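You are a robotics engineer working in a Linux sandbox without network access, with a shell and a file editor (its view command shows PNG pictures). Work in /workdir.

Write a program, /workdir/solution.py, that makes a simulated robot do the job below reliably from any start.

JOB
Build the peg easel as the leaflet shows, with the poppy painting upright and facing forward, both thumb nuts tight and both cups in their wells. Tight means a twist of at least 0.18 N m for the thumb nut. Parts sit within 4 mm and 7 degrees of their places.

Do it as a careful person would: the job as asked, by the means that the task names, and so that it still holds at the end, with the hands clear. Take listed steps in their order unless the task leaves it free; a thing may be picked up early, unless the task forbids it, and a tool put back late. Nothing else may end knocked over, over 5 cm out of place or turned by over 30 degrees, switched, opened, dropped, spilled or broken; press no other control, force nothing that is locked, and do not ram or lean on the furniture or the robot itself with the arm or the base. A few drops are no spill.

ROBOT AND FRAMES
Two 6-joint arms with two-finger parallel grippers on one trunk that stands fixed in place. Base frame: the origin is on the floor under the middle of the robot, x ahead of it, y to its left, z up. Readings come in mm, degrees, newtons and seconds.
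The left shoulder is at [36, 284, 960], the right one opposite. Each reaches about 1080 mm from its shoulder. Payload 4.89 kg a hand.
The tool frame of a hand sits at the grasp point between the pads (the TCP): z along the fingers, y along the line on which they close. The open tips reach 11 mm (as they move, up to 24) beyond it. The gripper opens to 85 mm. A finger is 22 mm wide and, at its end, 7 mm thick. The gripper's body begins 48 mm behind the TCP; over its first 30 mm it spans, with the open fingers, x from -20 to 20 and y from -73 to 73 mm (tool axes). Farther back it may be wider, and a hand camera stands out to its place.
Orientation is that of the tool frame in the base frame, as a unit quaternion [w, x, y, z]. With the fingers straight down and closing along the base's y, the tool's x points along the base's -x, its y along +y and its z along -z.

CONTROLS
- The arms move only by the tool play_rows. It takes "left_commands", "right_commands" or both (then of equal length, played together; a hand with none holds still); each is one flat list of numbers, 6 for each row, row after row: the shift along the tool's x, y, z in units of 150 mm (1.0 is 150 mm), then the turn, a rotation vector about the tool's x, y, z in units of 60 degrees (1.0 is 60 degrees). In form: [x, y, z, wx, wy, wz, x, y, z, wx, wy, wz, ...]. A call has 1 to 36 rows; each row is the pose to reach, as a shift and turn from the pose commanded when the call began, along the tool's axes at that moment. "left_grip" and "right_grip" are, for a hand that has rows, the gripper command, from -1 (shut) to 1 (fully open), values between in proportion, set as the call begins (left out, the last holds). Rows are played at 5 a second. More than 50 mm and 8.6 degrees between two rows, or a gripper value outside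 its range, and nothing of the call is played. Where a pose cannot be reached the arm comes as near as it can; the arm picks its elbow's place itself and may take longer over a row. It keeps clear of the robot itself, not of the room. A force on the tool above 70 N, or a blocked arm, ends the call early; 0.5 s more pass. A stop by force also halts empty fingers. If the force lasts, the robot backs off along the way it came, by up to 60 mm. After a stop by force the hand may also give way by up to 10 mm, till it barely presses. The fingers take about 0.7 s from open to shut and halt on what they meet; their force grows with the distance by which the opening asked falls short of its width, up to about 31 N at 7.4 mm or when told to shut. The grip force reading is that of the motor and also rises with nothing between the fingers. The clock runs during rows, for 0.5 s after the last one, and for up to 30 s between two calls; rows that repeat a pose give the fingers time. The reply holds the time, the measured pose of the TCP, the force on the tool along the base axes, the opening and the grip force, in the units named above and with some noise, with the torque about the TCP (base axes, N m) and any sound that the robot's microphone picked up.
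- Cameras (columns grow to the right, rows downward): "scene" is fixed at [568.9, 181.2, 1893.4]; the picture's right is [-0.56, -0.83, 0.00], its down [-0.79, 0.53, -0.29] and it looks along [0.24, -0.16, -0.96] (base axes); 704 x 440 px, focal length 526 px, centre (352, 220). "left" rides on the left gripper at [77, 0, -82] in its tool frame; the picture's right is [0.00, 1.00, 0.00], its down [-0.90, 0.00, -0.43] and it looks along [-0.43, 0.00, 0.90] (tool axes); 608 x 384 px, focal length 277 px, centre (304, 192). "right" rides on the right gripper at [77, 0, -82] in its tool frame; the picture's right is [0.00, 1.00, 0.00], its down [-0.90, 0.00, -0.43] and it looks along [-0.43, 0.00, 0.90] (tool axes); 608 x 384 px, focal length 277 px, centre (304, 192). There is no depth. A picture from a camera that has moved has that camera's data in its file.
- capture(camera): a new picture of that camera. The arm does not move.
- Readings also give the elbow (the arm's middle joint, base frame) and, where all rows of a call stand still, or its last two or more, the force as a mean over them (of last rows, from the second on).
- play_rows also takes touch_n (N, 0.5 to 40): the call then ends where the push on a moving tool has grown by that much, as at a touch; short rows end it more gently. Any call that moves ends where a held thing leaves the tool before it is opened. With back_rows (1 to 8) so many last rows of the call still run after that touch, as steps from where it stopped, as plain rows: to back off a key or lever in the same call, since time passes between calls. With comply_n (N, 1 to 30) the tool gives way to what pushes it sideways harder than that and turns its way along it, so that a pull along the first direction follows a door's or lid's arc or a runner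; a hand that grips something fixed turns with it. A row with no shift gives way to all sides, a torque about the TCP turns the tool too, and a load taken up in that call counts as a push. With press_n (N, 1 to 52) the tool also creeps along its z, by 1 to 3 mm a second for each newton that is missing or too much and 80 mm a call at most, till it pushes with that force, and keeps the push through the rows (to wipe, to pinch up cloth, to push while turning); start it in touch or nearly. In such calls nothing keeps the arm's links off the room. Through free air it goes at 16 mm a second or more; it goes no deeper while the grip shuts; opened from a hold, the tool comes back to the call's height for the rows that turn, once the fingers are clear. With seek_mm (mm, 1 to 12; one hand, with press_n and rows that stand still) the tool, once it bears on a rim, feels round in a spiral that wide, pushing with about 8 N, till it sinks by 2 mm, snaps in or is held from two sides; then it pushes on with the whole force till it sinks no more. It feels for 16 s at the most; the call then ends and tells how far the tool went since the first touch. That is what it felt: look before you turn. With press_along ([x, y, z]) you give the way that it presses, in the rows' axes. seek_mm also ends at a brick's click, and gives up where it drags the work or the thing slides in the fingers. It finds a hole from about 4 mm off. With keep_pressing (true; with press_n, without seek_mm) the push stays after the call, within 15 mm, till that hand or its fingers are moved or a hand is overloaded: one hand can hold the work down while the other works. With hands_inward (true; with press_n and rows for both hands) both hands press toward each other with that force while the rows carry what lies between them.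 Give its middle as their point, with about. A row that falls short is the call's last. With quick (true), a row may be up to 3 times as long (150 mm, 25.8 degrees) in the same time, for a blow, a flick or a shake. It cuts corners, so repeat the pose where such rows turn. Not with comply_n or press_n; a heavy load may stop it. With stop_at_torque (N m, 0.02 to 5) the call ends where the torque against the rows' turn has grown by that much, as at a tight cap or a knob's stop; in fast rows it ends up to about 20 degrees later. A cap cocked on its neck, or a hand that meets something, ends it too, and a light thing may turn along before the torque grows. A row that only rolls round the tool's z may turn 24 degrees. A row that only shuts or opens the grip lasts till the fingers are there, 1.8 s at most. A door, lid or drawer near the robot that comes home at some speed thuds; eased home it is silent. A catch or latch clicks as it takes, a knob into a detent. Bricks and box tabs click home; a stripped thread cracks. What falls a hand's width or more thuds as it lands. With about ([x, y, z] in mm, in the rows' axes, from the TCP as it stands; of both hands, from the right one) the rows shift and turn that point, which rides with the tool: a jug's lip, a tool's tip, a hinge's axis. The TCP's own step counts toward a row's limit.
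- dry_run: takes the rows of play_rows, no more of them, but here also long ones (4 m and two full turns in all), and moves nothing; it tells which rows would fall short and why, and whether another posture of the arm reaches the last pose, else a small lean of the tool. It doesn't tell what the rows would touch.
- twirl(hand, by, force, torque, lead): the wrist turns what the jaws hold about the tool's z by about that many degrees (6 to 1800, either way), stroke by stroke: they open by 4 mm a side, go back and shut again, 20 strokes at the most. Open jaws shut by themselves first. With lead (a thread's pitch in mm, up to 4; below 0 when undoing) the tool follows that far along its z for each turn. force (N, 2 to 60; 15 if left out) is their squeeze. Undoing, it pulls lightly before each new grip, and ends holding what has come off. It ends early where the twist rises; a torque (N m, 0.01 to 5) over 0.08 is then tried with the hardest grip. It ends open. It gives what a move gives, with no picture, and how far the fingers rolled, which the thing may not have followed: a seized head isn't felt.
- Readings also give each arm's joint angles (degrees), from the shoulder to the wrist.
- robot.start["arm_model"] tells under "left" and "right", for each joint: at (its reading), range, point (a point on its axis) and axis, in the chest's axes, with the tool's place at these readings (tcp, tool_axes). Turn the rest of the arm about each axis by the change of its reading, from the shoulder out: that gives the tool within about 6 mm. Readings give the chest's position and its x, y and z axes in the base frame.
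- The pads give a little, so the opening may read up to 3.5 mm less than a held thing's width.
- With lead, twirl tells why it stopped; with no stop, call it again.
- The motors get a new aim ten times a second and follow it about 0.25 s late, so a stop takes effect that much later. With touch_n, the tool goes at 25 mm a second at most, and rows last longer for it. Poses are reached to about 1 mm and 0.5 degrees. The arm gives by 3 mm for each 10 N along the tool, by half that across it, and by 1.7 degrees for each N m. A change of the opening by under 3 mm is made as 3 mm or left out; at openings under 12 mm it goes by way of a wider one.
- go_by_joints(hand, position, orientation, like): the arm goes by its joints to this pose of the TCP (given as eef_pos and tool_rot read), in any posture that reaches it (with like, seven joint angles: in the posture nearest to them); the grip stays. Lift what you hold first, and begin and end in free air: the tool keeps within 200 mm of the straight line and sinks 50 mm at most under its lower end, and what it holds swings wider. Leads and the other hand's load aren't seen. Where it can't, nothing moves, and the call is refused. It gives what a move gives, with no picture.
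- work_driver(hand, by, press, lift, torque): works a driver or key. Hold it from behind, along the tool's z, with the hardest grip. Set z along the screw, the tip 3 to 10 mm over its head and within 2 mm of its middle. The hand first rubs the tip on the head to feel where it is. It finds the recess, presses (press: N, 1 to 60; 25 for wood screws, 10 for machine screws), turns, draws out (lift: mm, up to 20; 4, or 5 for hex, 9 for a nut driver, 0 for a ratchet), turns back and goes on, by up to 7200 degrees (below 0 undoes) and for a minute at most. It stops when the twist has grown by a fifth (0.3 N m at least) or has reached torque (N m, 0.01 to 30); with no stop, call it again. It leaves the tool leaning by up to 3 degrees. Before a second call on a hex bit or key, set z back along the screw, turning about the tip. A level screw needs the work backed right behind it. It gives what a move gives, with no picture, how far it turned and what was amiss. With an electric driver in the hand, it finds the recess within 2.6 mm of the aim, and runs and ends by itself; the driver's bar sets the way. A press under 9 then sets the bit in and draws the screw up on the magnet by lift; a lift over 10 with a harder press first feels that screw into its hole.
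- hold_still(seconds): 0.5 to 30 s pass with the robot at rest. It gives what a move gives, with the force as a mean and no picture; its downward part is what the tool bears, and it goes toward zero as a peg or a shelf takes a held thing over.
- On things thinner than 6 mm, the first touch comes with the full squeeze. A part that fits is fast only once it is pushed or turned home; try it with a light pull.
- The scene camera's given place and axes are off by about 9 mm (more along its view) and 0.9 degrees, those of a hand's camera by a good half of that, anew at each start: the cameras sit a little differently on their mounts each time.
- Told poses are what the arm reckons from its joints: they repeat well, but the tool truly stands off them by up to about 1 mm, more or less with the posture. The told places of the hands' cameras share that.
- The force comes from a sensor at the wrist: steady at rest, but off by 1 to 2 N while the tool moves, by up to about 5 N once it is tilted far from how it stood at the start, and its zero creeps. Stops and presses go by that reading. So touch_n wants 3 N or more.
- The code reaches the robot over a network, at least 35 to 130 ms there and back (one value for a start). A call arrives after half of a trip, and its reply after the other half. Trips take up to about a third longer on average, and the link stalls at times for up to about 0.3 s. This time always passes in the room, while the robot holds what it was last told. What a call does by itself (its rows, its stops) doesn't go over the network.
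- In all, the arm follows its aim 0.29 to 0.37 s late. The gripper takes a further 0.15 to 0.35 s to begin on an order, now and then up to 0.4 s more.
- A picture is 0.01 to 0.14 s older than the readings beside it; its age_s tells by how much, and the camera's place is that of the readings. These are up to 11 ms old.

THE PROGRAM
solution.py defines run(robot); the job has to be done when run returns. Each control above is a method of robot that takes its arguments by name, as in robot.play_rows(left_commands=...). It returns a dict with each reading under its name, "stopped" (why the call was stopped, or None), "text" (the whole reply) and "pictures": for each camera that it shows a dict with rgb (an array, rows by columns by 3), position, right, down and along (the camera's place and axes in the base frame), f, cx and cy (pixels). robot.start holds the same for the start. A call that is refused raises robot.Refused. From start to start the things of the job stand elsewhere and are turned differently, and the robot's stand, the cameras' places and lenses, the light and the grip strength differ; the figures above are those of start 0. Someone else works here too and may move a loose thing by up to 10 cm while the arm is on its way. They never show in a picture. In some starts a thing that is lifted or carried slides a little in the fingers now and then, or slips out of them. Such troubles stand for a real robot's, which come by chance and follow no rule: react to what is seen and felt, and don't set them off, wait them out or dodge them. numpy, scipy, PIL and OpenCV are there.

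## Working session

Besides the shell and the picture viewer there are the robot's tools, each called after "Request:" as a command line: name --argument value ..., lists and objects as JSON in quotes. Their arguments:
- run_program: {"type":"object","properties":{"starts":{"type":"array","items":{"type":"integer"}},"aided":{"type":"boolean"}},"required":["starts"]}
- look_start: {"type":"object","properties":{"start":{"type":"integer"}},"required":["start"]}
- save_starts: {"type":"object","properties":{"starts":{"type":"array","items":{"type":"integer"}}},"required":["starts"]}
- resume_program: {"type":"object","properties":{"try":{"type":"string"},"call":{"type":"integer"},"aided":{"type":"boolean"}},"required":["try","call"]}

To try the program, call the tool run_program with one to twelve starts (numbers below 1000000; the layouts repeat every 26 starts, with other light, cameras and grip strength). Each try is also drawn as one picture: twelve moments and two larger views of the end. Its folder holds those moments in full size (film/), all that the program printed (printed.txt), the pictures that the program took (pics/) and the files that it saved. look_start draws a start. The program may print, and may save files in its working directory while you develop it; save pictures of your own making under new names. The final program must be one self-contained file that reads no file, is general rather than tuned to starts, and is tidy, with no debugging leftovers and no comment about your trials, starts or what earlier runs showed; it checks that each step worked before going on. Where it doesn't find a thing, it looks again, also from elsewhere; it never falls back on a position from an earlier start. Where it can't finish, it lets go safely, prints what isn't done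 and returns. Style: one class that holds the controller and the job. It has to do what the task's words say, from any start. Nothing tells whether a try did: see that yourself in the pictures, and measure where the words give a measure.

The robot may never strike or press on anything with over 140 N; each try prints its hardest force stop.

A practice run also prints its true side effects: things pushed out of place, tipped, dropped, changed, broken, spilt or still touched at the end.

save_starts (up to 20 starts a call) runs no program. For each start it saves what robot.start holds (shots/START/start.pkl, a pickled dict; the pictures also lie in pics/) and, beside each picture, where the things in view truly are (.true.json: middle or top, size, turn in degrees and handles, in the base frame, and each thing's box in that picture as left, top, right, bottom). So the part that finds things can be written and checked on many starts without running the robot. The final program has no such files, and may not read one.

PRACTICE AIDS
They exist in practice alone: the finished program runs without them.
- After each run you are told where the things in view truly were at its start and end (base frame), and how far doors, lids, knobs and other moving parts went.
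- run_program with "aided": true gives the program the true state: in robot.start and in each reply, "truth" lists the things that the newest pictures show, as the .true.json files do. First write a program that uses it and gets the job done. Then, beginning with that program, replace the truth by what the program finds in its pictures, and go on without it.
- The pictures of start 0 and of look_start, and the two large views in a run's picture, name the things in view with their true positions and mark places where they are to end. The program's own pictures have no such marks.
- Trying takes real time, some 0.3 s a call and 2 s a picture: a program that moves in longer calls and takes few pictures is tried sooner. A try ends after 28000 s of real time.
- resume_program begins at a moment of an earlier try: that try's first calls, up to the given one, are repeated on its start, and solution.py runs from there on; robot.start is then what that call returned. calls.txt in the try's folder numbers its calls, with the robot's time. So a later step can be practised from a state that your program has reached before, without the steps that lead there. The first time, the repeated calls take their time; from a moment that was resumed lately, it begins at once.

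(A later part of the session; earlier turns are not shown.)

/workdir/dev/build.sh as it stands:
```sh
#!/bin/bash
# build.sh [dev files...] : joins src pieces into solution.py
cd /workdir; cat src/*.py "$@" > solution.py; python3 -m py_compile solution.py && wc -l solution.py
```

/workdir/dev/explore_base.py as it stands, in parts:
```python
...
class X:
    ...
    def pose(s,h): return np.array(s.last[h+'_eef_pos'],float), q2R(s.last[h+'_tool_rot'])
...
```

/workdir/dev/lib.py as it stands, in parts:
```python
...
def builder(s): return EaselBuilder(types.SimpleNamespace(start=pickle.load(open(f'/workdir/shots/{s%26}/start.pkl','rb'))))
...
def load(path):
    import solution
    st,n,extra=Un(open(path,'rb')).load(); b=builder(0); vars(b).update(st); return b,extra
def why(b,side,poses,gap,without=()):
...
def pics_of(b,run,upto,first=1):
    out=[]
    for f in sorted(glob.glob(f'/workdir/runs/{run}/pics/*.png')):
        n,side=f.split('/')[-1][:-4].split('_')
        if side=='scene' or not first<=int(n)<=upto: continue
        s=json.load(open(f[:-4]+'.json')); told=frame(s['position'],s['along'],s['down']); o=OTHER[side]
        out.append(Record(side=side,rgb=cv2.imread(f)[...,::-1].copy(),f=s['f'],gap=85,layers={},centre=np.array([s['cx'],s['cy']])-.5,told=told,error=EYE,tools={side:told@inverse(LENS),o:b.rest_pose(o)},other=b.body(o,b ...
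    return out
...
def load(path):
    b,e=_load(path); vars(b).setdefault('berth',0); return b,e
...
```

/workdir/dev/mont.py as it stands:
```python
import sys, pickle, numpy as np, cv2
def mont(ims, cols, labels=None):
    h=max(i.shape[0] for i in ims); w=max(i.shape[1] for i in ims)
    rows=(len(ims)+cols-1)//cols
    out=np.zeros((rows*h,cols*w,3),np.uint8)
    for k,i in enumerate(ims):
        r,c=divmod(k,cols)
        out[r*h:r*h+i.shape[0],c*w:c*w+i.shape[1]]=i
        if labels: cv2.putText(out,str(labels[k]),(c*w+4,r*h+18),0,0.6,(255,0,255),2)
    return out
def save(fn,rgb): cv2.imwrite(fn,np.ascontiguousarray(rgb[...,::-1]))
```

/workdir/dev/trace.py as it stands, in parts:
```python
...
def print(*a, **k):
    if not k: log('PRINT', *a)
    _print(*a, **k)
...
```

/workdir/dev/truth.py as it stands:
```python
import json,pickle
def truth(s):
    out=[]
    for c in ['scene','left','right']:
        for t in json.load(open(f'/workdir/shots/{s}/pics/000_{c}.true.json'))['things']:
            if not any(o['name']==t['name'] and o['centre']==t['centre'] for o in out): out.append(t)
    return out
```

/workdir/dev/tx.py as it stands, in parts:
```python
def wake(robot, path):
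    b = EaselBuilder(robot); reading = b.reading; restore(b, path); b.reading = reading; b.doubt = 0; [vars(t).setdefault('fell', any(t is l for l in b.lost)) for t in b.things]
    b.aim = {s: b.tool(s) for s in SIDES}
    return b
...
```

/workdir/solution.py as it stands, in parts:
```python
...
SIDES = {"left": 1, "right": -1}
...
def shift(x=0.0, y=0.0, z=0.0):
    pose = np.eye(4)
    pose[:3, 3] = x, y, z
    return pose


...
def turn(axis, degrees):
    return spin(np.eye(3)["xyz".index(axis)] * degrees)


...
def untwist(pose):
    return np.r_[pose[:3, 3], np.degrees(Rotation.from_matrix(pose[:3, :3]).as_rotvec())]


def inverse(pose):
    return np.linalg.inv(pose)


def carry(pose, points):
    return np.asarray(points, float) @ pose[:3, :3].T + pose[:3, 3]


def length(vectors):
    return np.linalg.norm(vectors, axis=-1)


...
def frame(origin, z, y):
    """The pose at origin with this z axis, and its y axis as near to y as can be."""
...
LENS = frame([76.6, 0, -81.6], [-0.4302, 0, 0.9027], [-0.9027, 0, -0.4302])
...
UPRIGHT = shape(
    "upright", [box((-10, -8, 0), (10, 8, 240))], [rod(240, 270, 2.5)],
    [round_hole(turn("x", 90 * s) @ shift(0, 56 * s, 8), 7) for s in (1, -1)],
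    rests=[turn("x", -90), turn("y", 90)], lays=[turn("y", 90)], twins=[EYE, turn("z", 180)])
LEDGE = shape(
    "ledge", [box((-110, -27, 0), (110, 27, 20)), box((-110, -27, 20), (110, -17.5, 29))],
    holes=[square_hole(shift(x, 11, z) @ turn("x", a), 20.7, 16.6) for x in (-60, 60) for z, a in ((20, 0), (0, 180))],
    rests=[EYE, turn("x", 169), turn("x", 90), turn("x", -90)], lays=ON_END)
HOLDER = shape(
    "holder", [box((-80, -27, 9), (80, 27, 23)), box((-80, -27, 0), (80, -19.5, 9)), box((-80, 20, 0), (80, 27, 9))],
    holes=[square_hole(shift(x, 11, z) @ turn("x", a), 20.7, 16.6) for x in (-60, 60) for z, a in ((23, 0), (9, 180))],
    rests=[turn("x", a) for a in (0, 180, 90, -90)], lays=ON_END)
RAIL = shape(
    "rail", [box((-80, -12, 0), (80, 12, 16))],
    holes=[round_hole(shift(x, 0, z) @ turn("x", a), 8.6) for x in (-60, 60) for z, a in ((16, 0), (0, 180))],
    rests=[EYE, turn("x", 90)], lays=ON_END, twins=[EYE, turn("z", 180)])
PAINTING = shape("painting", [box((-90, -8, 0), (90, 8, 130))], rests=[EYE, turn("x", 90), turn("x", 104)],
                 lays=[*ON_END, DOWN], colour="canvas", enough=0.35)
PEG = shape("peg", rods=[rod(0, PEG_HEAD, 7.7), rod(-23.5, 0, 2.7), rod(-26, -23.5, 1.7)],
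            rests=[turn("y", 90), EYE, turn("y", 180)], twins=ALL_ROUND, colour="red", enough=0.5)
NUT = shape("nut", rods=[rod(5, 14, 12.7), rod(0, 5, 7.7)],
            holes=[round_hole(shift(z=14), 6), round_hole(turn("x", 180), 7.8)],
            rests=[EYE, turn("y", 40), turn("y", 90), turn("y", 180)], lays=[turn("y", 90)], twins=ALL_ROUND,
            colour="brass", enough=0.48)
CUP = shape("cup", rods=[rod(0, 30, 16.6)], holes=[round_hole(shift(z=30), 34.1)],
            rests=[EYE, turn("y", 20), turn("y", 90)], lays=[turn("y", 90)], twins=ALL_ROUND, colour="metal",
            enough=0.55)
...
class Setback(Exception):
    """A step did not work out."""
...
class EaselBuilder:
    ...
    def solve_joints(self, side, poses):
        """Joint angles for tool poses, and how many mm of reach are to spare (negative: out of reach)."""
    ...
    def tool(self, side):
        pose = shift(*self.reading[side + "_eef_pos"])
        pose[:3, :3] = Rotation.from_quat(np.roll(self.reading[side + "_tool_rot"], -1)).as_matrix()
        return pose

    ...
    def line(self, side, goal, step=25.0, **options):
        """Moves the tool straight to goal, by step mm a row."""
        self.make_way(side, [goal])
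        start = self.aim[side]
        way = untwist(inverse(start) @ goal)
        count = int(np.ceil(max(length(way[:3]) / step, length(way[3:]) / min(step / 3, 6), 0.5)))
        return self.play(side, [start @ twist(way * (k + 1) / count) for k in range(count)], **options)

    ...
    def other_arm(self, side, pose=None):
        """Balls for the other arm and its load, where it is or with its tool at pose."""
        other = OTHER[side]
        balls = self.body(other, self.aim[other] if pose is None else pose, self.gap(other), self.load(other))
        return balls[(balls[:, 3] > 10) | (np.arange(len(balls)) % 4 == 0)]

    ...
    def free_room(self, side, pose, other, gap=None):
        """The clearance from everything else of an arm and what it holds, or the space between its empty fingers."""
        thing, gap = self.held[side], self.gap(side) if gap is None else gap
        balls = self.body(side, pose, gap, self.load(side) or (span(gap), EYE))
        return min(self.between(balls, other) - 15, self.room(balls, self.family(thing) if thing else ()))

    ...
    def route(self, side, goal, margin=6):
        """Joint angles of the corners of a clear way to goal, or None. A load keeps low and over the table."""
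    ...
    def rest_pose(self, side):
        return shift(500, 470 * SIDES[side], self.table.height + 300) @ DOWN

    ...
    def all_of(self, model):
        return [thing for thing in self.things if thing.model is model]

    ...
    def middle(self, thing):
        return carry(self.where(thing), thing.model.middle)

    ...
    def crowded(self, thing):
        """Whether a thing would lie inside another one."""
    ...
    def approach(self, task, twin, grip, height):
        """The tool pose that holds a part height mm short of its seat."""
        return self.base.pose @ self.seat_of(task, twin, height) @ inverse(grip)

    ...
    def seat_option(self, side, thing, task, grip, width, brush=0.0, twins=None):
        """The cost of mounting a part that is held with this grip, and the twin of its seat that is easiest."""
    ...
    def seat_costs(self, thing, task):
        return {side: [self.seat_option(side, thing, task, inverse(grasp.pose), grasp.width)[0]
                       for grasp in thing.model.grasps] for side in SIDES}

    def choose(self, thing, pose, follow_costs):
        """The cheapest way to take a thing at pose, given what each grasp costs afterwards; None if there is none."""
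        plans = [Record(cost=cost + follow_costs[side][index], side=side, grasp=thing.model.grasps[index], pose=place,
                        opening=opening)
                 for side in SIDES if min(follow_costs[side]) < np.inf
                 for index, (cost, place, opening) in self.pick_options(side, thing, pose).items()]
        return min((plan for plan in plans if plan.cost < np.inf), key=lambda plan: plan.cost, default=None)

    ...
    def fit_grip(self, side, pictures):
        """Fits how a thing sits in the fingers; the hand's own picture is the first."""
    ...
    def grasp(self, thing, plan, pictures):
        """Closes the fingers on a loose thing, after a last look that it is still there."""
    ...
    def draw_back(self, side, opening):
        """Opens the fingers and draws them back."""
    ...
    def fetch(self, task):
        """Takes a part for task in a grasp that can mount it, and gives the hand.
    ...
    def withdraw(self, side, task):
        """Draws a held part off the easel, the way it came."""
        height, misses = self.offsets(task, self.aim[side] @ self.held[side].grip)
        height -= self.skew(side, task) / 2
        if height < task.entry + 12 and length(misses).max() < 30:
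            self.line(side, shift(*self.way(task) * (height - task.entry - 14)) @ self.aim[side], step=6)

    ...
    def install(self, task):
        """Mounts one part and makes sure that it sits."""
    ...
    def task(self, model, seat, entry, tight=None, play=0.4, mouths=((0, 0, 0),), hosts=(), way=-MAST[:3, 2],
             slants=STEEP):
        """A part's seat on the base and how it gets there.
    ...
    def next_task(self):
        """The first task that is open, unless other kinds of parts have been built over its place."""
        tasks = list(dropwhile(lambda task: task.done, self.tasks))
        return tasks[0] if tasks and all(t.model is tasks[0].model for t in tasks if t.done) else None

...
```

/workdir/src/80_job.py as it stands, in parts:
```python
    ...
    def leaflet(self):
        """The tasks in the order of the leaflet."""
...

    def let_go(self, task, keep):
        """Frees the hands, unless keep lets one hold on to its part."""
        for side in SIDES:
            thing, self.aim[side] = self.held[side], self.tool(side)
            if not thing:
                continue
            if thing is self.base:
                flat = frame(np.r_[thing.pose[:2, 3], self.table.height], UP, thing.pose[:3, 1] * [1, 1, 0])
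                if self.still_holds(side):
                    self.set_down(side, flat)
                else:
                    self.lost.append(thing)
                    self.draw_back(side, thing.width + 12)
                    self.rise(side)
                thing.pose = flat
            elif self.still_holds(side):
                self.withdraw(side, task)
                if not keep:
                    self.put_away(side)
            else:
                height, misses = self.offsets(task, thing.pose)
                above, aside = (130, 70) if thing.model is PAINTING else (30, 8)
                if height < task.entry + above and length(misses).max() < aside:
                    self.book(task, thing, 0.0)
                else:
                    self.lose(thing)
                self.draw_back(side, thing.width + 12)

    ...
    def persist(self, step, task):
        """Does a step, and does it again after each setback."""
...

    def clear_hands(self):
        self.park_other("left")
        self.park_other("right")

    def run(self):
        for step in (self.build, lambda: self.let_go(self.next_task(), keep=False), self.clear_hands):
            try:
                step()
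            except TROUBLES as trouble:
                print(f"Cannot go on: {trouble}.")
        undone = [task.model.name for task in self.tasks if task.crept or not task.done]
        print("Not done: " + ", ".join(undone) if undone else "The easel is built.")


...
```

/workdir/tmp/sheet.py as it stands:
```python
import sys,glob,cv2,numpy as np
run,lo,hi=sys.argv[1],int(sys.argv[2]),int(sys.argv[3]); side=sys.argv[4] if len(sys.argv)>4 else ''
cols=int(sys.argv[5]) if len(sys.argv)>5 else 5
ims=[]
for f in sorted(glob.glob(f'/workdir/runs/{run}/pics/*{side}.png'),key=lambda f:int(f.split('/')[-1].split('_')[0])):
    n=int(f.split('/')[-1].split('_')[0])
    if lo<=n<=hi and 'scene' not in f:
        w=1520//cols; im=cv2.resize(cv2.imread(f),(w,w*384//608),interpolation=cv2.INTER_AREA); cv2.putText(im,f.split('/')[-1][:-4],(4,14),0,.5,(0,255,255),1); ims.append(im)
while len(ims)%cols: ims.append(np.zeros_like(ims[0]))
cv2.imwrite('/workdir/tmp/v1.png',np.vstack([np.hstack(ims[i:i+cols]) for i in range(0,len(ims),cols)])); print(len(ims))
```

View /workdir/runs/087_start5030/film.png

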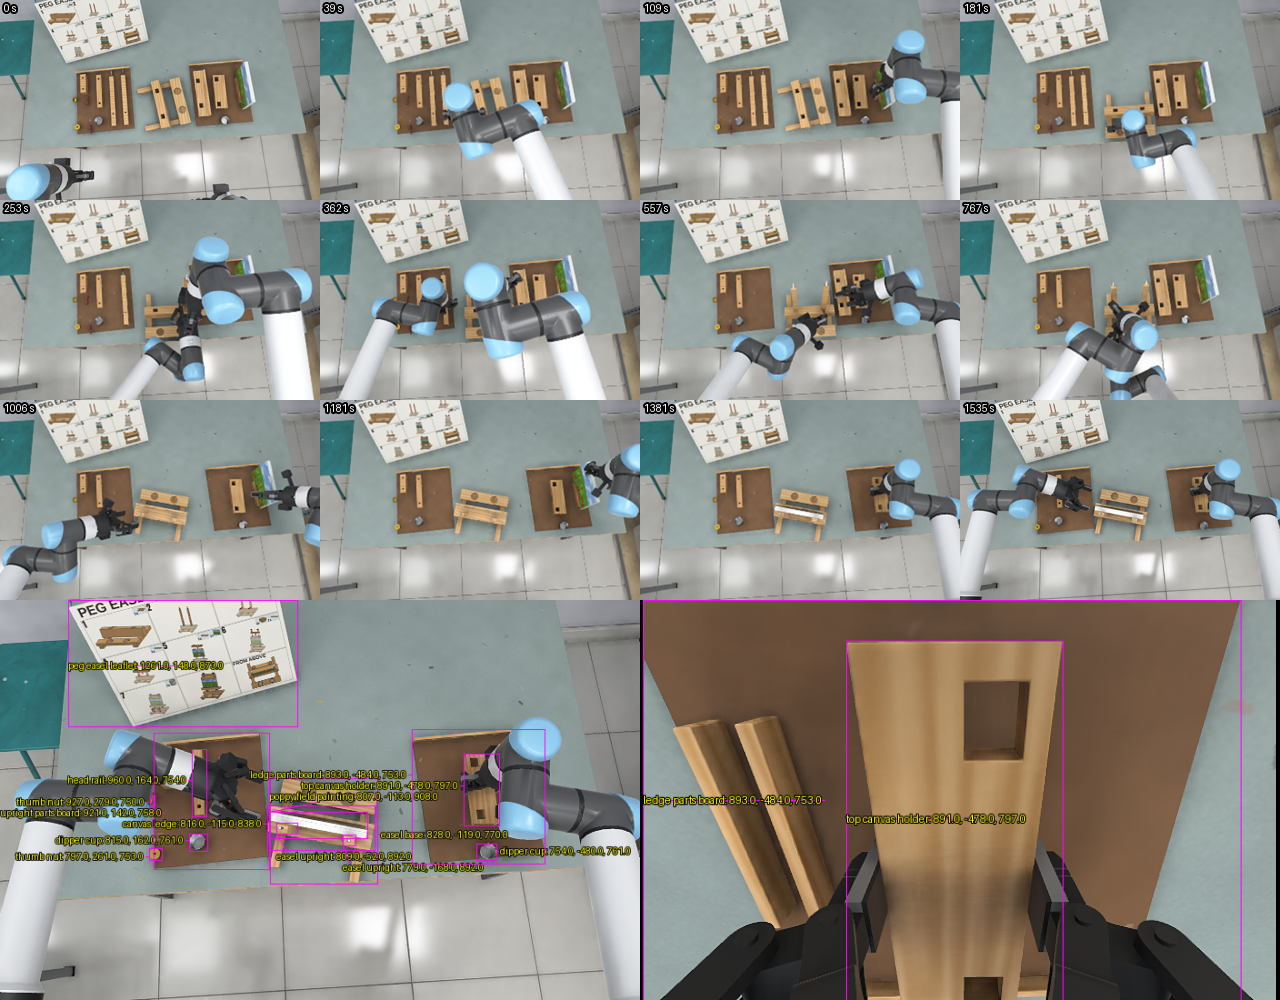

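View /workdir/runs/087_start5037/film.png

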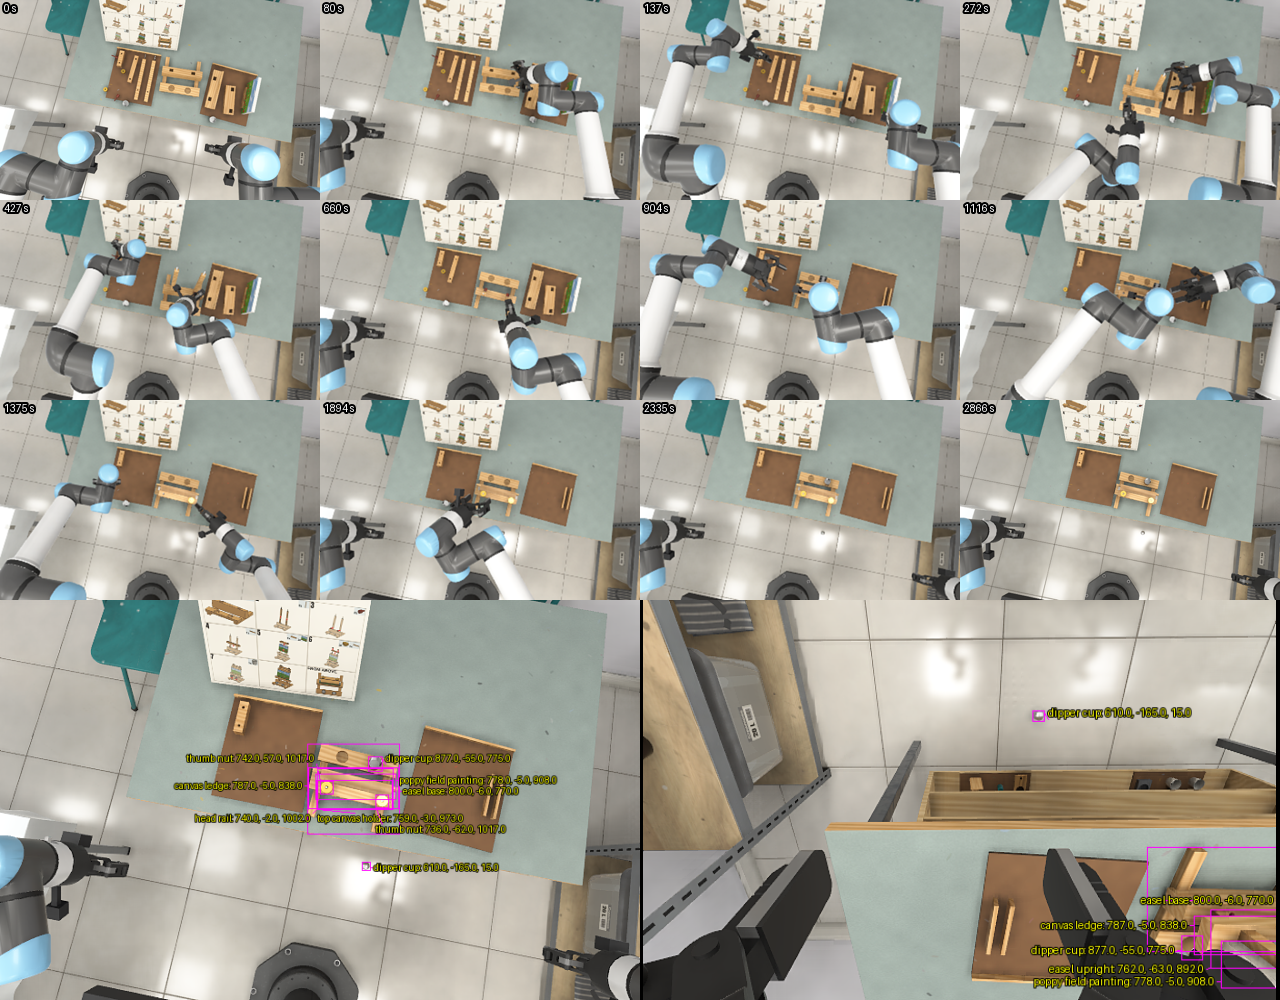

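```bash
cd /workdir; cat > tmp/judge2.py <<'E'
exec(open('/workdir/dev/lib.py').read())
D={
5036:"829 -114 770 77|u 808 -47 892|c 916 -88 775|u 781 -164 892|c 895 -176 775|l 816 -110 838|p 808 -108 908|h 789 -104 973|r 771 -100 1002|n 783 -42 1017|n 756 -158 1017",
5038:"759 42 770 92|u 726 -19 892|c 836 89 775|u 722 100 892|c 839 0 775|l 746 42 838|p 737 42 908|h 718 40 973|r 699 40 1002|n 696 99 1017|n 700 -20 1017",
5039:"800 42 770 93|u 762 100 892|c 877 90 775|u 768 -20 892|c 881 1 775|l 787 41 838|p 778 39 908|h 758 40 973|r 740 39 1002|n 735 98 1017|n 741 -21 1017",
5040:"756 -59 770 82|u 729 6 892|c 840 -26 775|u 712 -113 892|c 827 -114 775|l 743 -56 838|p 734 -55 908|h 715 -53 973|r 696 -50 1002|n 686 -109 1017|n 704 10 1017",
5041:"757 90 770 99|u 731 25 892|c 841 57 775|u 713 143 892|c 827 147 775|l 744 87 838|p 735 86 908|h 716 84 973|r 698 80 1002|n 687 139 1017|n 706 21 1017",
5042:"802 -2 770 88|u 769 59 892|c 882 42 775|u 765 -61 892|c 879 -50 775|l 789 -2 838|p 780 -1 908|h 761 0 973|r 743 0 1002|n 743 60 1017|n 740 -60 1017",
5043:"756 -8 770 87|u 725 54 892|c 838 32 775|u 718 -66 892|c 832 -58 775|l 744 -7 838|p 735 -7 908|h 716 -6 973|r 697 -4 1002|n 692 -64 1017|n 699 55 1017",
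5044:"799 -7 770 87|u 766 55 892|c 880 34 775|u 760 -65 892|c 875 -55 775|l 786 -6 838|p 776 -4 908|h 757 -5 973|r 738 -4 1002|n 734 -64 1017|n 740 57 1017",
5045:"760 -121 770 75|u 740 -54 892|c 847 -97 775|u 710 -170 892|c 825 -184 775|l 747 -117 838|p 738 -114 908|h 719 -111 973|r 701 -106 1002|n 684 -163 1017|n 714 -47 1017",
5046:"759 -116 770 76|u 740 -50 892|c 847 -93 775|u 710 -166 892|c 824 -180 775|l 747 -113 838|p 738 -110 908|h 719 -106 973|r 701 -101 1002|n 715 -43 1017|n 685 -159 1017"}
M=dict(u=UPRIGHT,c=CUP,l=LEDGE,p=PAINTING,h=HOLDER,r=RAIL,n=NUT,g=PEG); b=builder(0)
for s,d in D.items():
    base,*parts=d.split('|'); x,y,z,yaw=map(float,base.split()); B=shift(x,y,740)@turn('z',yaw); out=[]
    for p in parts:
        k,*v=p.split(); v=np.array(v,float)
        out.append(f"{k}{min(length(carry(B@t.seat,t.model.middle)-v[:3]) for t in b.tasks if t.model is M[k]):.1f}")
    print(s,*out)
E
python tmp/judge2.py
cat > tmp/stuck.py <<'E'
exec(open('/workdir/dev/lib.py').read())
for f in sorted(glob.glob('runs/078_start2040/c*install.pkl')):
    b,_=load(f); task=b.next_task()
    if task.model is HOLDER: break
q=json.load(open(sorted(glob.glob('runs/087_start5030/pics/*_right.json'))[-1])); T=frame(q['position'],q['along'],q['down'])@inverse(LENS)
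print(T, b.solve_joints('right',T))
h=b.all_of(HOLDER)[0]; h.pose=shift(*np.array([891,-478,797])-b.middle(h))@h.pose
h.grip=inverse(T)@h.pose; h.width=HOLDER.grasps[0].width; b.held['right']=h; b.aim={'right':T,'left':b.rest_pose('left')}
b.reading['right_finger_gap']=h.width; b.reading['left_finger_gap']=85
other=b.other_arm('right')
print([(t.model.name,b.middle(t).round()) for t in b.things if t.seat is None])
for dz in (-40,0,5,10,20,40,60,100,150): print(dz, round(b.free_room('right',shift(z=dz)@T,other),1), b.solve_joints('right',shift(z=dz)@T)[1].round())
print(why(b,'right',[T],h.width,[h])); print('route', b.route('right',b.rest_pose('right')))
E
timeout 60 python tmp/stuck.py; grep -n "^RACK\|^BOARD" -A3 solution.py; sed -n 191,197p solution.py
```

```text
5036 u0.7 c0.4 u0.6 c0.6 l1.4 p1.3 h0.8 r1.2 n0.8 n0.9
5038 u0.3 c0.7 u0.8 c0.2 l0.7 p1.1 h0.7 r1.4 n1.2 n0.7
5039 u0.3 c1.4 u0.3 c0.3 l0.7 p2.1 h0.9 r1.5 n0.7 n0.5
5040 u0.9 c0.6 u1.0 c0.7 l1.4 p1.5 h0.5 r2.1 n0.9 n1.3
5041 u0.7 c1.0 u0.8 c0.6 l1.2 p1.3 h0.6 r1.4 n0.7 n0.7
5042 u0.3 c1.8 u0.4 c0.3 l0.7 p0.9 h0.7 r0.5 n0.7 n1.9
5043 u1.0 c1.5 u0.3 c1.0 l0.7 p0.7 h1.3 r1.1 n1.1 n1.6
5044 u1.0 c0.3 u0.7 c1.0 l0.7 p2.6 h0.9 r2.4 n0.4 n1.0
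5045 u1.6 c1.0 u0.5 c1.1 l1.2 p2.1 h1.4 r2.4 n0.8 n1.8
5046 u1.0 c1.9 u0.5 c1.4 l0.4 p1.0 h0.4 r1.4 n1.5 n0.5
[[  -1.      0.02   -0.    890.  ]
 [   0.02    1.     -0.   -477.76]
 [   0.     -0.     -1.    809.43]
 [   0.      0.      0.      1.  ]] (array([-13.2 ,  56.79,  54.34, 111.11,  90.17, -11.82]), array(87.01))
[('base', array([ 829., -118.,  770.])), ('parts board', array([921., 142., 748.])), ('parts board', array([ 921., -403.,  749.])), ('holder', array([ 891., -478.,  797.])), ('rail', array([961., 165., 754.])), ('peg block', array([997., 235., 760.])), ('cup', array([815., 162., 761.])), ('cup', array([ 783., -401.,  762.])), ('nut', array([797., 261., 753.])), ('nut', array([927., 278., 750.])), ('rack', array([ 917., -497.,  757.]))]
-40 -11.4 91.0
0 16.7 87.0
5 21.7 86.0
10 26.7 86.0
20 36.6 84.0
40 56.6 81.0
60 76.5 77.0
100 115.4 68.0
150 163.3 53.0
(np.float64(21.1), 'rack', 0, array([ 11., -34.,  20.]), np.float64(0.0))
route [[-13.2   56.79  54.34 111.11  90.17 -11.82]
 [-24.1   -7.76 112.4  104.64  90.   -24.1 ]]
336:BOARD_THICKNESS = 6.0
337-TABLE_COLOUR = np.array([163.0, 177.0, 173.0])
338-THREAD_LENGTH, THREAD_PITCH = 7.0, 1.0
339-NUT_TORQUES = 0.27, 0.24, 0.22
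--
384:RACK = shape("rack", [box((-60, y - 6, 0), (60, y + 6, 20)) for y in (-15, 15)])
385:BOARD = shape("parts board", [box((-150, -130, 0), (150, 130, BOARD_THICKNESS)),
386-                              box((140, -130, BOARD_THICKNESS), (150, 130, 18))], colour="board", enough=0.58)
387-STOCK = [(BASE, 1), (BOARD, 2), (LEDGE, 1), (HOLDER, 1), (PAINTING, 1), (UPRIGHT, 2), (RAIL, 1), (BLOCK, 1),
388-         (CUP, 2), (NUT, 2), (PEG, 2)]
def distances(points, place, half, is_rod=False):
    """Distances from a solid's surface, negative inside."""
    local = np.abs((points - place[:3, 3]) @ place[:3, :3])
    over = np.stack([length(local[..., :2]) - half[0], local[..., 2] - half[2]], -1) if is_rod else local - half
    return length(np.maximum(over, 0)) + np.minimum(over.max(-1), 0)
```

```bash
cd /workdir; grep -n "RACK\|BLOCK" solution.py; python - <<'E'
import glob,json
fs=sorted(glob.glob('runs/087_start5030/pics/*t.json'))
for f in fs[-26:]:
    s=json.load(open(f)); print(f.split('/')[-1], [round(v) for v in s['position']], [round(v,2) for v in s['along']])
E
python tmp/sheet.py 087_start5030 668 726 "" 4
```

```text
382:BLOCK = shape("peg block", [box((-40.5, -13, 0), (40.5, 13, 30))],
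384:RACK = shape("rack", [box((-60, y - 6, 0), (60, y + 6, 20)) for y in (-15, 15)])
387:STOCK = [(BASE, 1), (BOARD, 2), (LEDGE, 1), (HOLDER, 1), (PAINTING, 1), (UPRIGHT, 2), (RAIL, 1), (BLOCK, 1),
1240:                  and {t.model.name, model.name} != {PEG.name, BLOCK.name}]
1419:        self.things.append(self.new_thing(RACK, self.all_of(PAINTING)[0].pose))
663_right.json [799, -16, 1058] [0.02, -0.61, -0.79]
664_left.json [608, -90, 925] [0.95, 0.0, -0.31]
667_right.json [801, -18, 1050] [0.02, -0.6, -0.8]
668_left.json [608, -90, 925] [0.95, 0.0, -0.31]
674_left.json [582, -7, 994] [0.88, -0.32, -0.34]
678_left.json [818, 128, 1007] [-0.16, -0.93, -0.34]
682_right.json [934, -344, 973] [-0.17, -0.3, -0.94]
684_right.json [956, -513, 947] [-0.29, 0.49, -0.82]
686_right.json [945, -445, 1078] [-0.16, 0.06, -0.98]
688_right.json [849, -316, 1064] [0.21, -0.36, -0.91]
690_right.json [992, -503, 1057] [-0.33, 0.27, -0.91]
692_right.json [963, -573, 946] [-0.44, 0.37, -0.82]
694_right.json [941, -386, 956] [-0.28, -0.5, -0.82]
696_right.json [876, -516, 1057] [-0.43, 0.0, -0.9]
699_right.json [656, -446, 1066] [0.4, -0.14, -0.91]
701_right.json [703, -571, 1066] [0.21, 0.36, -0.91]
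705_right.json [813, -474, 911] [0.43, -0.02, -0.9]
710_right.json [814, -476, 891] [0.43, -0.01, -0.9]
716_left.json [922, 41, 965] [-0.29, -0.5, -0.82]
720_left.json [772, -160, 1090] [0.26, 0.22, -0.94]
726_left.json [920, 41, 963] [-0.28, -0.5, -0.82]
730_left.json [770, -160, 1089] [0.26, 0.22, -0.94]
736_left.json [831, 57, 963] [0.1, -0.56, -0.82]
739_left.json [748, -156, 1084] [0.26, 0.22, -0.94]
745_left.json [878, 57, 963] [-0.1, -0.56, -0.82]
749_left.json [749, -155, 1085] [0.26, 0.22, -0.94]
20
```

View /workdir/tmp/v1.png

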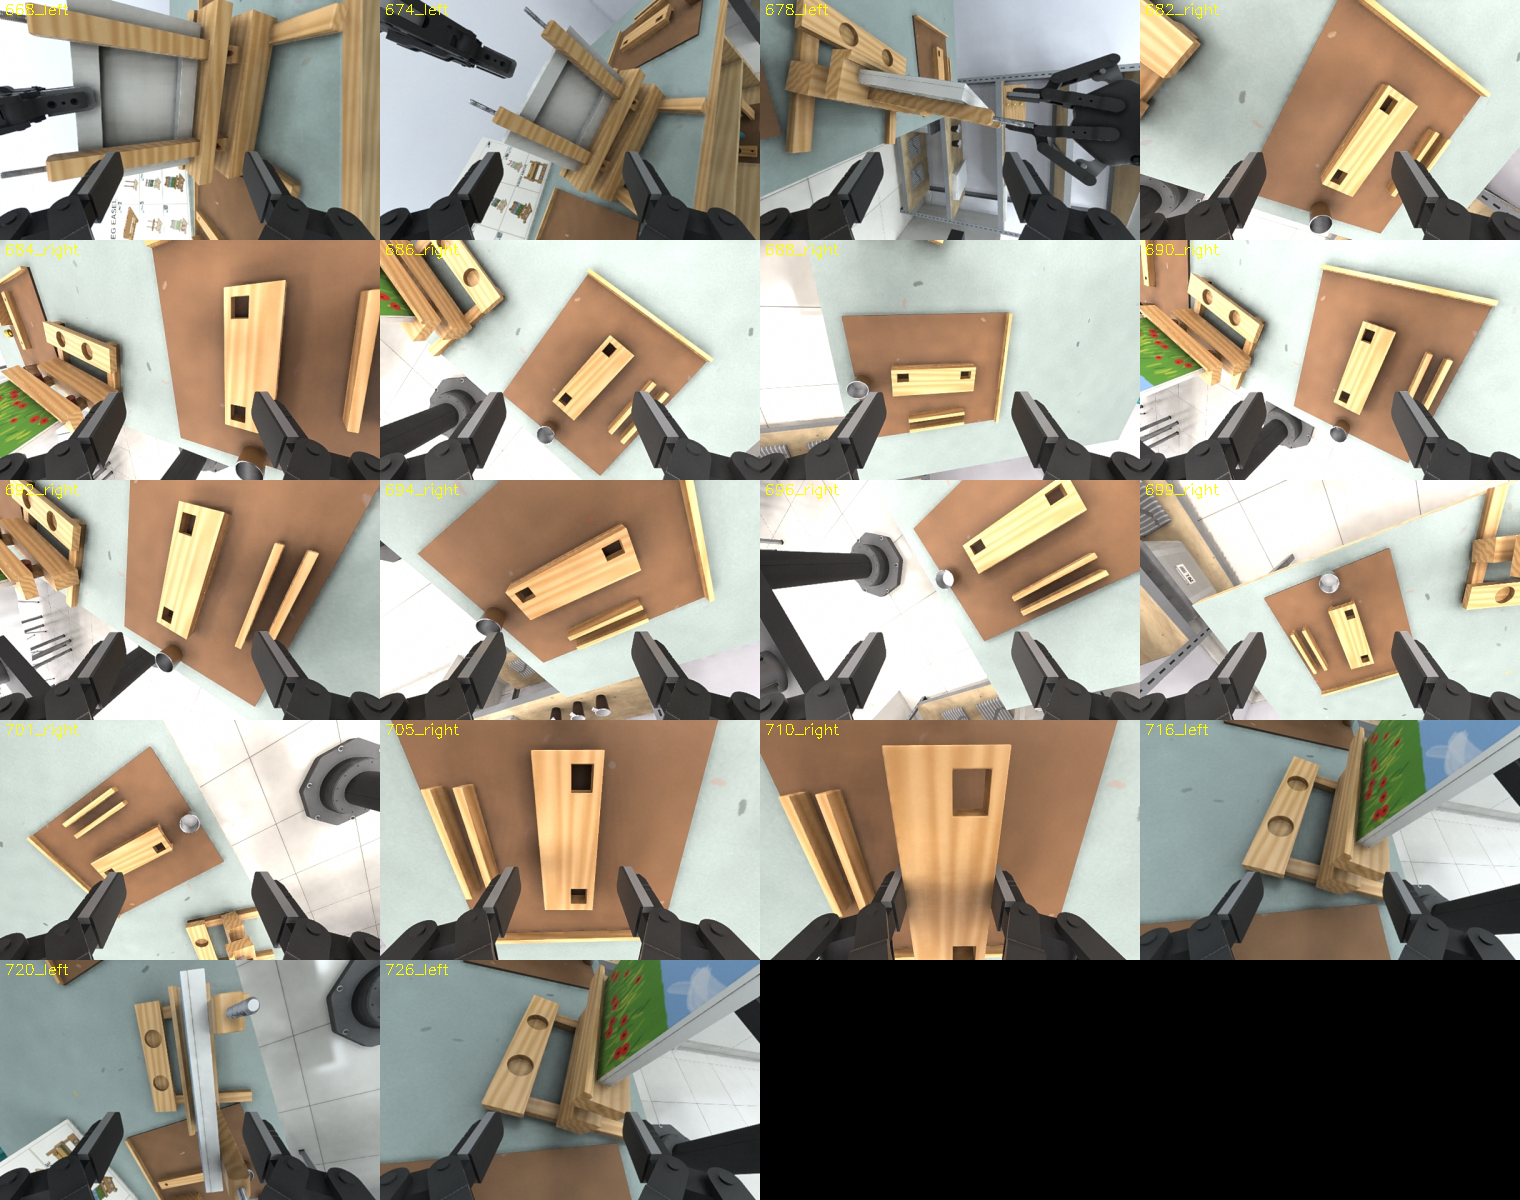

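```bash
cd /workdir; cat > tmp/stuck.py <<'E'
exec(open('/workdir/dev/lib.py').read())
import time; t0=time.time()
for f in sorted(glob.glob('runs/078_start2040/c*install.pkl')):
    b,_=load(f); task=b.next_task()
    if task.model is HOLDER: break
b.base.pose=shift(828,-119,740)@turn('z',76)
q=json.load(open('runs/087_start5030/pics/710_right.json')); T=frame(q['position'],q['along'],q['down'])@inverse(LENS)
h=b.all_of(HOLDER)[0]; h.pose=shift(*np.array([891,-478,757])-b.middle(h))@h.pose
print('crowded',b.crowded(h))
b.aim={s:b.rest_pose(s) for s in SIDES}
costs=b.seat_costs(h,task); plan=b.choose(h,h.pose,costs); print('plan',plan and (plan.side,plan.cost,plan.opening,(plan.pose@plan.grasp.pose).round(2)))
print(why(b,'right',[shift(z=-40)@T],HOLDER.grasps[0].width+6,[h]))
h.pose=shift(z=40)@h.pose; h.grip=inverse(T)@h.pose; h.width=HOLDER.grasps[0].width; b.held['right']=h; b.aim['right']=T
b.reading['right_finger_gap']=h.width; b.reading['left_finger_gap']=85
cost,twin=b.seat_option('right',h,task,h.grip,h.width); print('seat',cost)
if twin is not None: print('route',b.route('right',b.approach(task,twin,h.grip,task.entry+20)))
P=pics_of(b,'087_start5030',710,710); P[0].gap=h.width; g=h.grip
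print('fit',b.fit_grip('right',P),untwist(h.grip@inverse(g)), b.free_room('right',T,b.other_arm('right')))
print('park',b.route('right',b.rest_pose('right')), time.time()-t0)
E
timeout 100 python tmp/stuck.py; grep -n "def new_thing" -A6 solution.py; grep -n "def crowded" -A8 solution.py
```

```text
crowded False
plan ('right', np.float64(7.221282642516863), 68, array([[  -0.71,    0.02,    0.71,  828.95],
       [   0.01,    1.  ,   -0.02, -476.45],
       [  -0.71,   -0.  ,   -0.71,  770.42],
       [   0.  ,    0.  ,    0.  ,    1.  ]]))
(np.float64(-9.6), 'rack', 0, array([  5., -38.,   6.]), np.float64(6.0))
seat 0.7588855131861436
route [[-13.2   56.79  54.34 111.11  90.17 -11.82]
 [  8.51  38.86  52.21  98.61  94.35 -48.73]
 [ 15.74  33.74  59.83 103.63  95.75 -61.03]]
fit 0.7668554088128603 [ 8.61 -1.62 -1.81 -0.97 -0.53 -0.26] 17.911281802298358
park [[-13.2   56.79  54.34 111.11  90.17 -11.82]
 [-24.1   -7.76 112.4  104.64  90.   -24.1 ]] 1.5418527126312256
1072:    def new_thing(self, model, pose):
1073-        return Record(model=model, pose=pose, grip=None, seat=None, tries=0, fell=False)
1074-
1075-    def all_of(self, model):
1076-        return [thing for thing in self.things if thing.model is model]
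1077-
1078-    def is_held(self, thing):
1235:    def crowded(self, thing):
1236-        """Whether a thing would lie inside another one."""
1237-        model = thing.model
1238-        points, bulk = carry(thing.pose, 0.8 * model.cloud + 0.2 * model.middle), model.solids[0][0][:3, 3]
1239-        others = [t for t in self.things if t is not thing and (t.model is BOARD) == (model is BOARD)
1240-                  and {t.model.name, model.name} != {PEG.name, BLOCK.name}]
1241-        if any(t.model is model and length(carry(self.where(t), bulk) - carry(thing.pose, bulk)) < 13 for t in others):
1242-            return True
1243-        depth = np.min([distances(points, self.where(t) @ place, half, is_rod)
```

```bash
cd /workdir; nproc; for r in runs/087_start*; do echo $r $(stat -c %y $r/pics/000_scene.png $r/solution.py $r/calls.txt $r/film.png | cut -c12-19); done; grep -n "self.withdraw(side, task)" -B2 -A3 src/9*.py src/8*.py | head -30
```

```text
2
runs/087_start5030 00:00:00 22:08:22 00:00:00 00:00:00
runs/087_start5036 00:00:00 22:08:10 00:00:00 00:00:00
runs/087_start5037 00:00:00 22:08:09 00:00:00 00:00:00
runs/087_start5038 00:00:00 22:08:09 00:00:00 00:00:00
runs/087_start5039 00:00:00 22:08:23 00:00:00 00:00:00
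runs/087_start5040 00:00:00 22:08:09 00:00:00 00:00:00
runs/087_start5041 00:00:00 22:08:22 00:00:00 00:00:00
runs/087_start5042 00:00:00 22:08:38 00:00:00 00:00:00
runs/087_start5043 00:00:00 22:08:23 00:00:00 00:00:00
runs/087_start5044 00:00:00 22:08:38 00:00:00 00:00:00
runs/087_start5045 00:00:00 22:08:37 00:00:00 00:00:00
runs/087_start5046 00:00:00 22:08:37 00:00:00 00:00:00
src/80_job.py-63-                thing.pose = flat
src/80_job.py-64-            elif self.still_holds(side):
src/80_job.py:65:                self.withdraw(side, task)
src/80_job.py-66-                if not keep:
src/80_job.py-67-                    self.put_away(side)
src/80_job.py-68-            else:grep: src/9*.py: No such file or directory
```

```bash
cd /workdir; cp -r src tmp/src_bak17; python - <<'E'
p='src/80_job.py'; s=open(p).read()
def sub(a,b):
    global s
    assert s.count(a)==1,a; s=s.replace(a,b)
sub('''    def let_go(self, task, keep):
''','''    def climb(self, side):
        """Feels straight up with a hand that is low and finds no route from where it is."""
        missing = self.table.height + 170 - self.aim[side][2, 3]
        if missing > 20 and self.route(side, self.rest_pose(side)) is None:
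            self.line(side, shift(z=missing) @ self.aim[side], step=5, touch_n=5)

    def let_go(self, task, keep):
''')
sub('''                self.withdraw(side, task)
                if not keep:
''','''                self.withdraw(side, task)
                if self.doubt > 1:
                    self.climb(side)
                if not keep:
''')
sub('''    def clear_hands(self):
''','''    def lower_loads(self):
        """As a last resort, lowers what a hand still holds till it touches, and lets go of it there."""
        for side in SIDES:
            thing, way = self.held[side], self.table.height - self.aim[side][2, 3]
            if thing and self.line(side, shift(z=way) @ self.aim[side], step=5, touch_n=4):
                self.draw_back(side, thing.width + 12)

    def clear_hands(self):
''')
sub('''        for step in (self.build, lambda: self.let_go(self.next_task(), keep=False), self.clear_hands):
''','''        for step in (self.build, lambda: self.let_go(self.next_task(), keep=False), self.lower_loads, self.clear_hands):
''')
open(p,'w').write(s)
E
dev/build.sh; cp solution.py tmp/clean_088.py; diff tmp/clean_087.py solution.py; awk 'length>120' solution.py | wc -l
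cat > dev/t2.py <<'E'

def run(robot):
    b = wake(robot, '/workdir/runs/078_start2040/c0122_install.pkl')
    for k, v in dict(berth=0, secured_at=b.base.pose, gains={s: np.ones(3) for s in SIDES}).items(): vars(b).setdefault(k, v)
    for t in b.things: vars(t).setdefault('tries', 0)
    fresh = b.leaflet()
    for t, f in zip(b.tasks, fresh):
        for k, v in vars(f).items(): vars(t).setdefault(k, v)
    route, call, top = b.route, b.call, [120]
    b.route = lambda side, goal, margin=6: None if b.held[side] and b.aim[side][2, 3] < 740 + top[0] else route(side, goal, margin)
    def guarded(control, **k):
        if time.time() - T0 > 900: raise SystemExit('time')
        return call(control, **k)
    b.call = guarded
    b.park_other = (lambda f: lambda side: (b.trail.clear(), f(side)))(b.park_other)
    def build():
        b.persist(b.do, b.next_task()); b.tasks[1].done and print('FIRST PHASE: upright mounted')
        top[0] = 9999
        b.fetch(b.next_task()); b.doubt = 3
        raise Setback('forced')
    b.build = build
    b.run()
    print('held', b.held, [b.tool(s)[:3, 3] for s in SIDES])
E
dev/build.sh dev/trace.py dev/tx.py dev/t2.py
```

```text
2601 solution.py
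2423a2424,2429
>     def climb(self, side):
>         """Feels straight up with a hand that is low and finds no route from where it is."""
>         missing = self.table.height + 170 - self.aim[side][2, 3]
>         if missing > 20 and self.route(side, self.rest_pose(side)) is None:
>             self.line(side, shift(z=missing) @ self.aim[side], step=5, touch_n=5)
> 
2440a2447,2448
>                 if self.doubt > 1:
>                     self.climb(side)
2570a2579,2585
>     def lower_loads(self):
>         """As a last resort, lowers what a hand still holds till it touches, and lets go of it there."""
>         for side in SIDES:
>             thing, way = self.held[side], self.table.height - self.aim[side][2, 3]
>             if thing and self.line(side, shift(z=way) @ self.aim[side], step=5, touch_n=4):
>                 self.draw_back(side, thing.width + 12)
> 
2576c2591
<         for step in (self.build, lambda: self.let_go(self.next_task(), keep=False), self.clear_hands):
---
>         for step in (self.build, lambda: self.let_go(self.next_task(), keep=False), self.lower_loads, self.clear_hands):
0
2817 solution.py
```

Request:
resume_program --try "078_start2040" --call 122

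```text
start 2040: the program crashed; ended at 276 s after 0 calls; force stops 0; side effects: none; picture: runs/088_start2040/film.png
truly, at the start (base frame, mm): easel base middle [876.0, -131.0, 770.0], turned 9.0 degrees; easel upright middle [926.0, 102.0, 754.0], turned -87.0 degrees; easel peg middle [920.0, 219.0, 754.0], turned -106.0 degrees; dipper cup middle [815.0, 162.0, 761.0], turned -87.0 degrees; easel upright middle [929.0, 46.0, 754.0], turned -87.0 degrees; easel peg middle [780.0, 203.0, 754.0], turned 103.0 degrees; dipper cup middle [784.0, -401.0, 761.0], turned 95.0 degrees; canvas ledge middle [920.0, -313.0, 760.0], turned 1.0 degrees; poppy field painting middle [924.0, -497.0, 811.0], turned -179.0 degrees; top canvas holder middle [920.0, -397.0, 757.0], turned -1.0 degrees; head rail middle [960.0, 164.0, 754.0], turned 3.0 degrees; thumb nut middle [797.0, 261.0, 753.0], turned 3.0 degrees; thumb nut middle [927.0, 279.0, 750.0], turned 69.0 degrees
truly, at the end (base frame, mm): easel base middle [828.0, -154.0, 770.0], turned -90.0 degrees; easel upright middle [864.0, -214.0, 892.0], turned -90.0 degrees; easel peg middle [920.0, 219.0, 754.0], turned -106.0 degrees; dipper cup middle [815.0, 162.0, 761.0], turned -87.0 degrees; easel upright middle [929.0, 46.0, 754.0], turned -87.0 degrees; easel peg middle [780.0, 203.0, 754.0], turned 103.0 degrees; dipper cup middle [784.0, -401.0, 761.0], turned 95.0 degrees; canvas ledge middle [920.0, -313.0, 760.0], turned 1.0 degrees; poppy field painting middle [924.0, -497.0, 811.0], turned -179.0 degrees; top canvas holder middle [920.0, -397.0, 757.0], turned -1.0 degrees; head rail middle [960.0, 164.0, 754.0], turned 3.0 degrees; thumb nut middle [797.0, 261.0, 753.0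], turned 3.0 degrees; thumb nut middle [927.0, 279.0, 750.0], turned 69.0 degrees; ledge parts board middle [922.0, -402.0, 753.0], turned -89.0 degrees; upright parts board middle [921.0, 142.0, 758.0], turned -87.0 degrees
Traceback (most recent call last):
  File "solution.py", line 2816, in run
    b.run()
    ~~~~~^^
  File "solution.py", line 2632, in g
    try: r = f(self, *a, **k)
             ~^^^^^^^^^^^^^^^
  File "solution.py", line 2632, in g
    try: r = f(self, *a, **k)
             ~^^^^^^^^^^^^^^^
  File "solution.py", line 2593, in run
    step()
    ~~~~^^
  File "solution.py", line 2811, in build
    b.persist(b.do, b.next_task()); b.tasks[1].done and print('FIRST PHASE: upright mounted')
    ~~~~~~~~~^^^^^^^^^^^^^^^^^^^^^
  File "solution.py", line 2560, in persist
    return step(task)
  File "solution.py", line 2530, in do
    self.install(task)
    ~~~~~~~~~~~~^^^^^^
  File "solution.py", line 2631, in g
    if before: before(self, *a, **k)
               ~~~~~~^^^^^^^^^^^^^^^
  File "solution.py", line 2710, in <lambda>
    wrap('install', before=lambda b, task: (log('=== install', task.model.name, 't', b.reading['t'], 'real', round(time.time() - T0)), checkpoint(b, 'install')))
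                                                                                                                                       ~~~~~~~~~~^^^^^^^^^^^^^^
  File "solution.py", line 2661, in checkpoint
    with open(f'c{COUNT[0]:04d}_{tag}.pkl', 'wb') as f: Pk(f).dump((state(b), COUNT[0], extra))
                                                        ~~~~~~~~~~^^^^^^^^^^^^^^^^^^^^^^^^^^^^^
AttributeError: Can't get local object 'run.<locals>.<lambda>'
```

```bash
cd /workdir; cp tmp/clean_087.py solution.py; r=$(ls -d runs/088*); cut -c1-200 $r/log.txt | grep -v "fit base" | tail -70
```

```text
[122] === install upright t 276.2 real 202
[122] SETBACK BUG in run : Traceback (most recent call last):
  File "solution.py", line 2632, in g
    try: r = f(self, *a, **k)
             ~^^^^^^^^^^^^^^^
  File "solution.py", line 2593, in run
    step()
    ~~~~^^
  File "solution.py", line 2811, in build
    b.persist(b.do, b.next_task()); b.tasks[1].done and print('FIRST PHASE: upright mounted')
    ~~~~~~~~~^^^^^^^^^^^^^^^^^^^^^
  File "solution.py", line 2560, in persist
    return step(task)
  File "solution.py", line 2530, in do
    self.install(task)
    ~~~~~~~~~~~~^^^^^^
  File "solution.py", line 2631, in g
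    if before: before(self, *a, **k)
               ~~~~~~^^^^^^^^^^^^^^^
  File "solution.py", line 2710, in <lambda>
    wrap('install', before=lambda b, task: (log('=== install', task.model.name, 't', b.reading['t'], 'real', round(time.time() - T0)), checkpoint(b, 'install')))
                                                                                                                                       ~~~~~~~~~~^^^^^^^^^^^^^^
  File "solution.py", line 2661, in checkpoint
    with open(f'c{COUNT[0]:04d}_{tag}.pkl', 'wb') as f: Pk(f).dump((state(b), COUNT[0], extra))
                                                        ~~~~~~~~~~^^^^^^^^^^^^^^^^^^^^^^^^^^^^^
AttributeError: Can't get local object 'run.<locals>.<lambda>'
```

```bash
cd /workdir; sed -i 's/^def run(robot):$/def checkpoint(*a, **k): pass\ndef run(robot):/; s/T0 > 900/T1 > 480/; s/^    route, call, top/    T1 = time.time()\n    route, call, top/' dev/t2.py; dev/build.sh dev/trace.py dev/tx.py dev/t2.py
```

```text
2819 solution.py
```

Request:
resume_program --try "078_start2040" --call 122

```text
start 2040: the program ran to its end; ended at 476 s after 98 calls; force stops 0; side effects: none; picture: runs/089_start2040/film.png
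truly, at the start (base frame, mm): easel base middle [876.0, -131.0, 770.0], turned 9.0 degrees; easel upright middle [926.0, 102.0, 754.0], turned -87.0 degrees; easel peg middle [920.0, 219.0, 754.0], turned -106.0 degrees; dipper cup middle [815.0, 162.0, 761.0], turned -87.0 degrees; easel upright middle [929.0, 46.0, 754.0], turned -87.0 degrees; easel peg middle [780.0, 203.0, 754.0], turned 103.0 degrees; dipper cup middle [784.0, -401.0, 761.0], turned 95.0 degrees; canvas ledge middle [920.0, -313.0, 760.0], turned 1.0 degrees; poppy field painting middle [924.0, -497.0, 811.0], turned -179.0 degrees; top canvas holder middle [920.0, -397.0, 757.0], turned -1.0 degrees; head rail middle [960.0, 164.0, 754.0], turned 3.0 degrees; thumb nut middle [797.0, 261.0, 753.0], turned 3.0 degrees; thumb nut middle [927.0, 279.0, 750.0], turned 69.0 degrees
truly, at the end (base frame, mm): easel base middle [828.0, -153.0, 770.0], turned -90.0 degrees; easel upright middle [864.0, -213.0, 892.0], turned -90.0 degrees; easel peg middle [921.0, 220.0, 754.0], turned -106.0 degrees; dipper cup middle [815.0, 162.0, 761.0], turned -87.0 degrees; easel upright middle [864.0, -93.0, 892.0], turned -90.0 degrees; easel peg middle [780.0, 203.0, 754.0], turned 103.0 degrees; dipper cup middle [784.0, -401.0, 761.0], turned 95.0 degrees; canvas ledge middle [920.0, -313.0, 760.0], turned 1.0 degrees; poppy field painting middle [924.0, -497.0, 811.0], turned -179.0 degrees; top canvas holder middle [920.0, -397.0, 757.0], turned -1.0 degrees; head rail middle [960.0, 164.0, 754.0], turned 3.0 degrees; thumb nut middle [797.0, 261.0, 753.0], turned 3.0 degrees; thumb nut middle [927.0, 279.0, 750.0], turned 69.0 degrees
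Setback: no clear way for the left hand.
Setback: no clear way for the left hand.
Setback: no clear way for the left hand.
FIRST PHASE: upright mounted
Cannot go on: forced.
Cannot go on: no clear way for the left hand.
Not done: peg, peg, ledge, painting, holder, rail, nut, nut, cup, cup
held {'left': None, 'right': None} [array([ 499.3,  468.7, 1040.5]), array([ 499.7, -469.2, 1039.9])]
```

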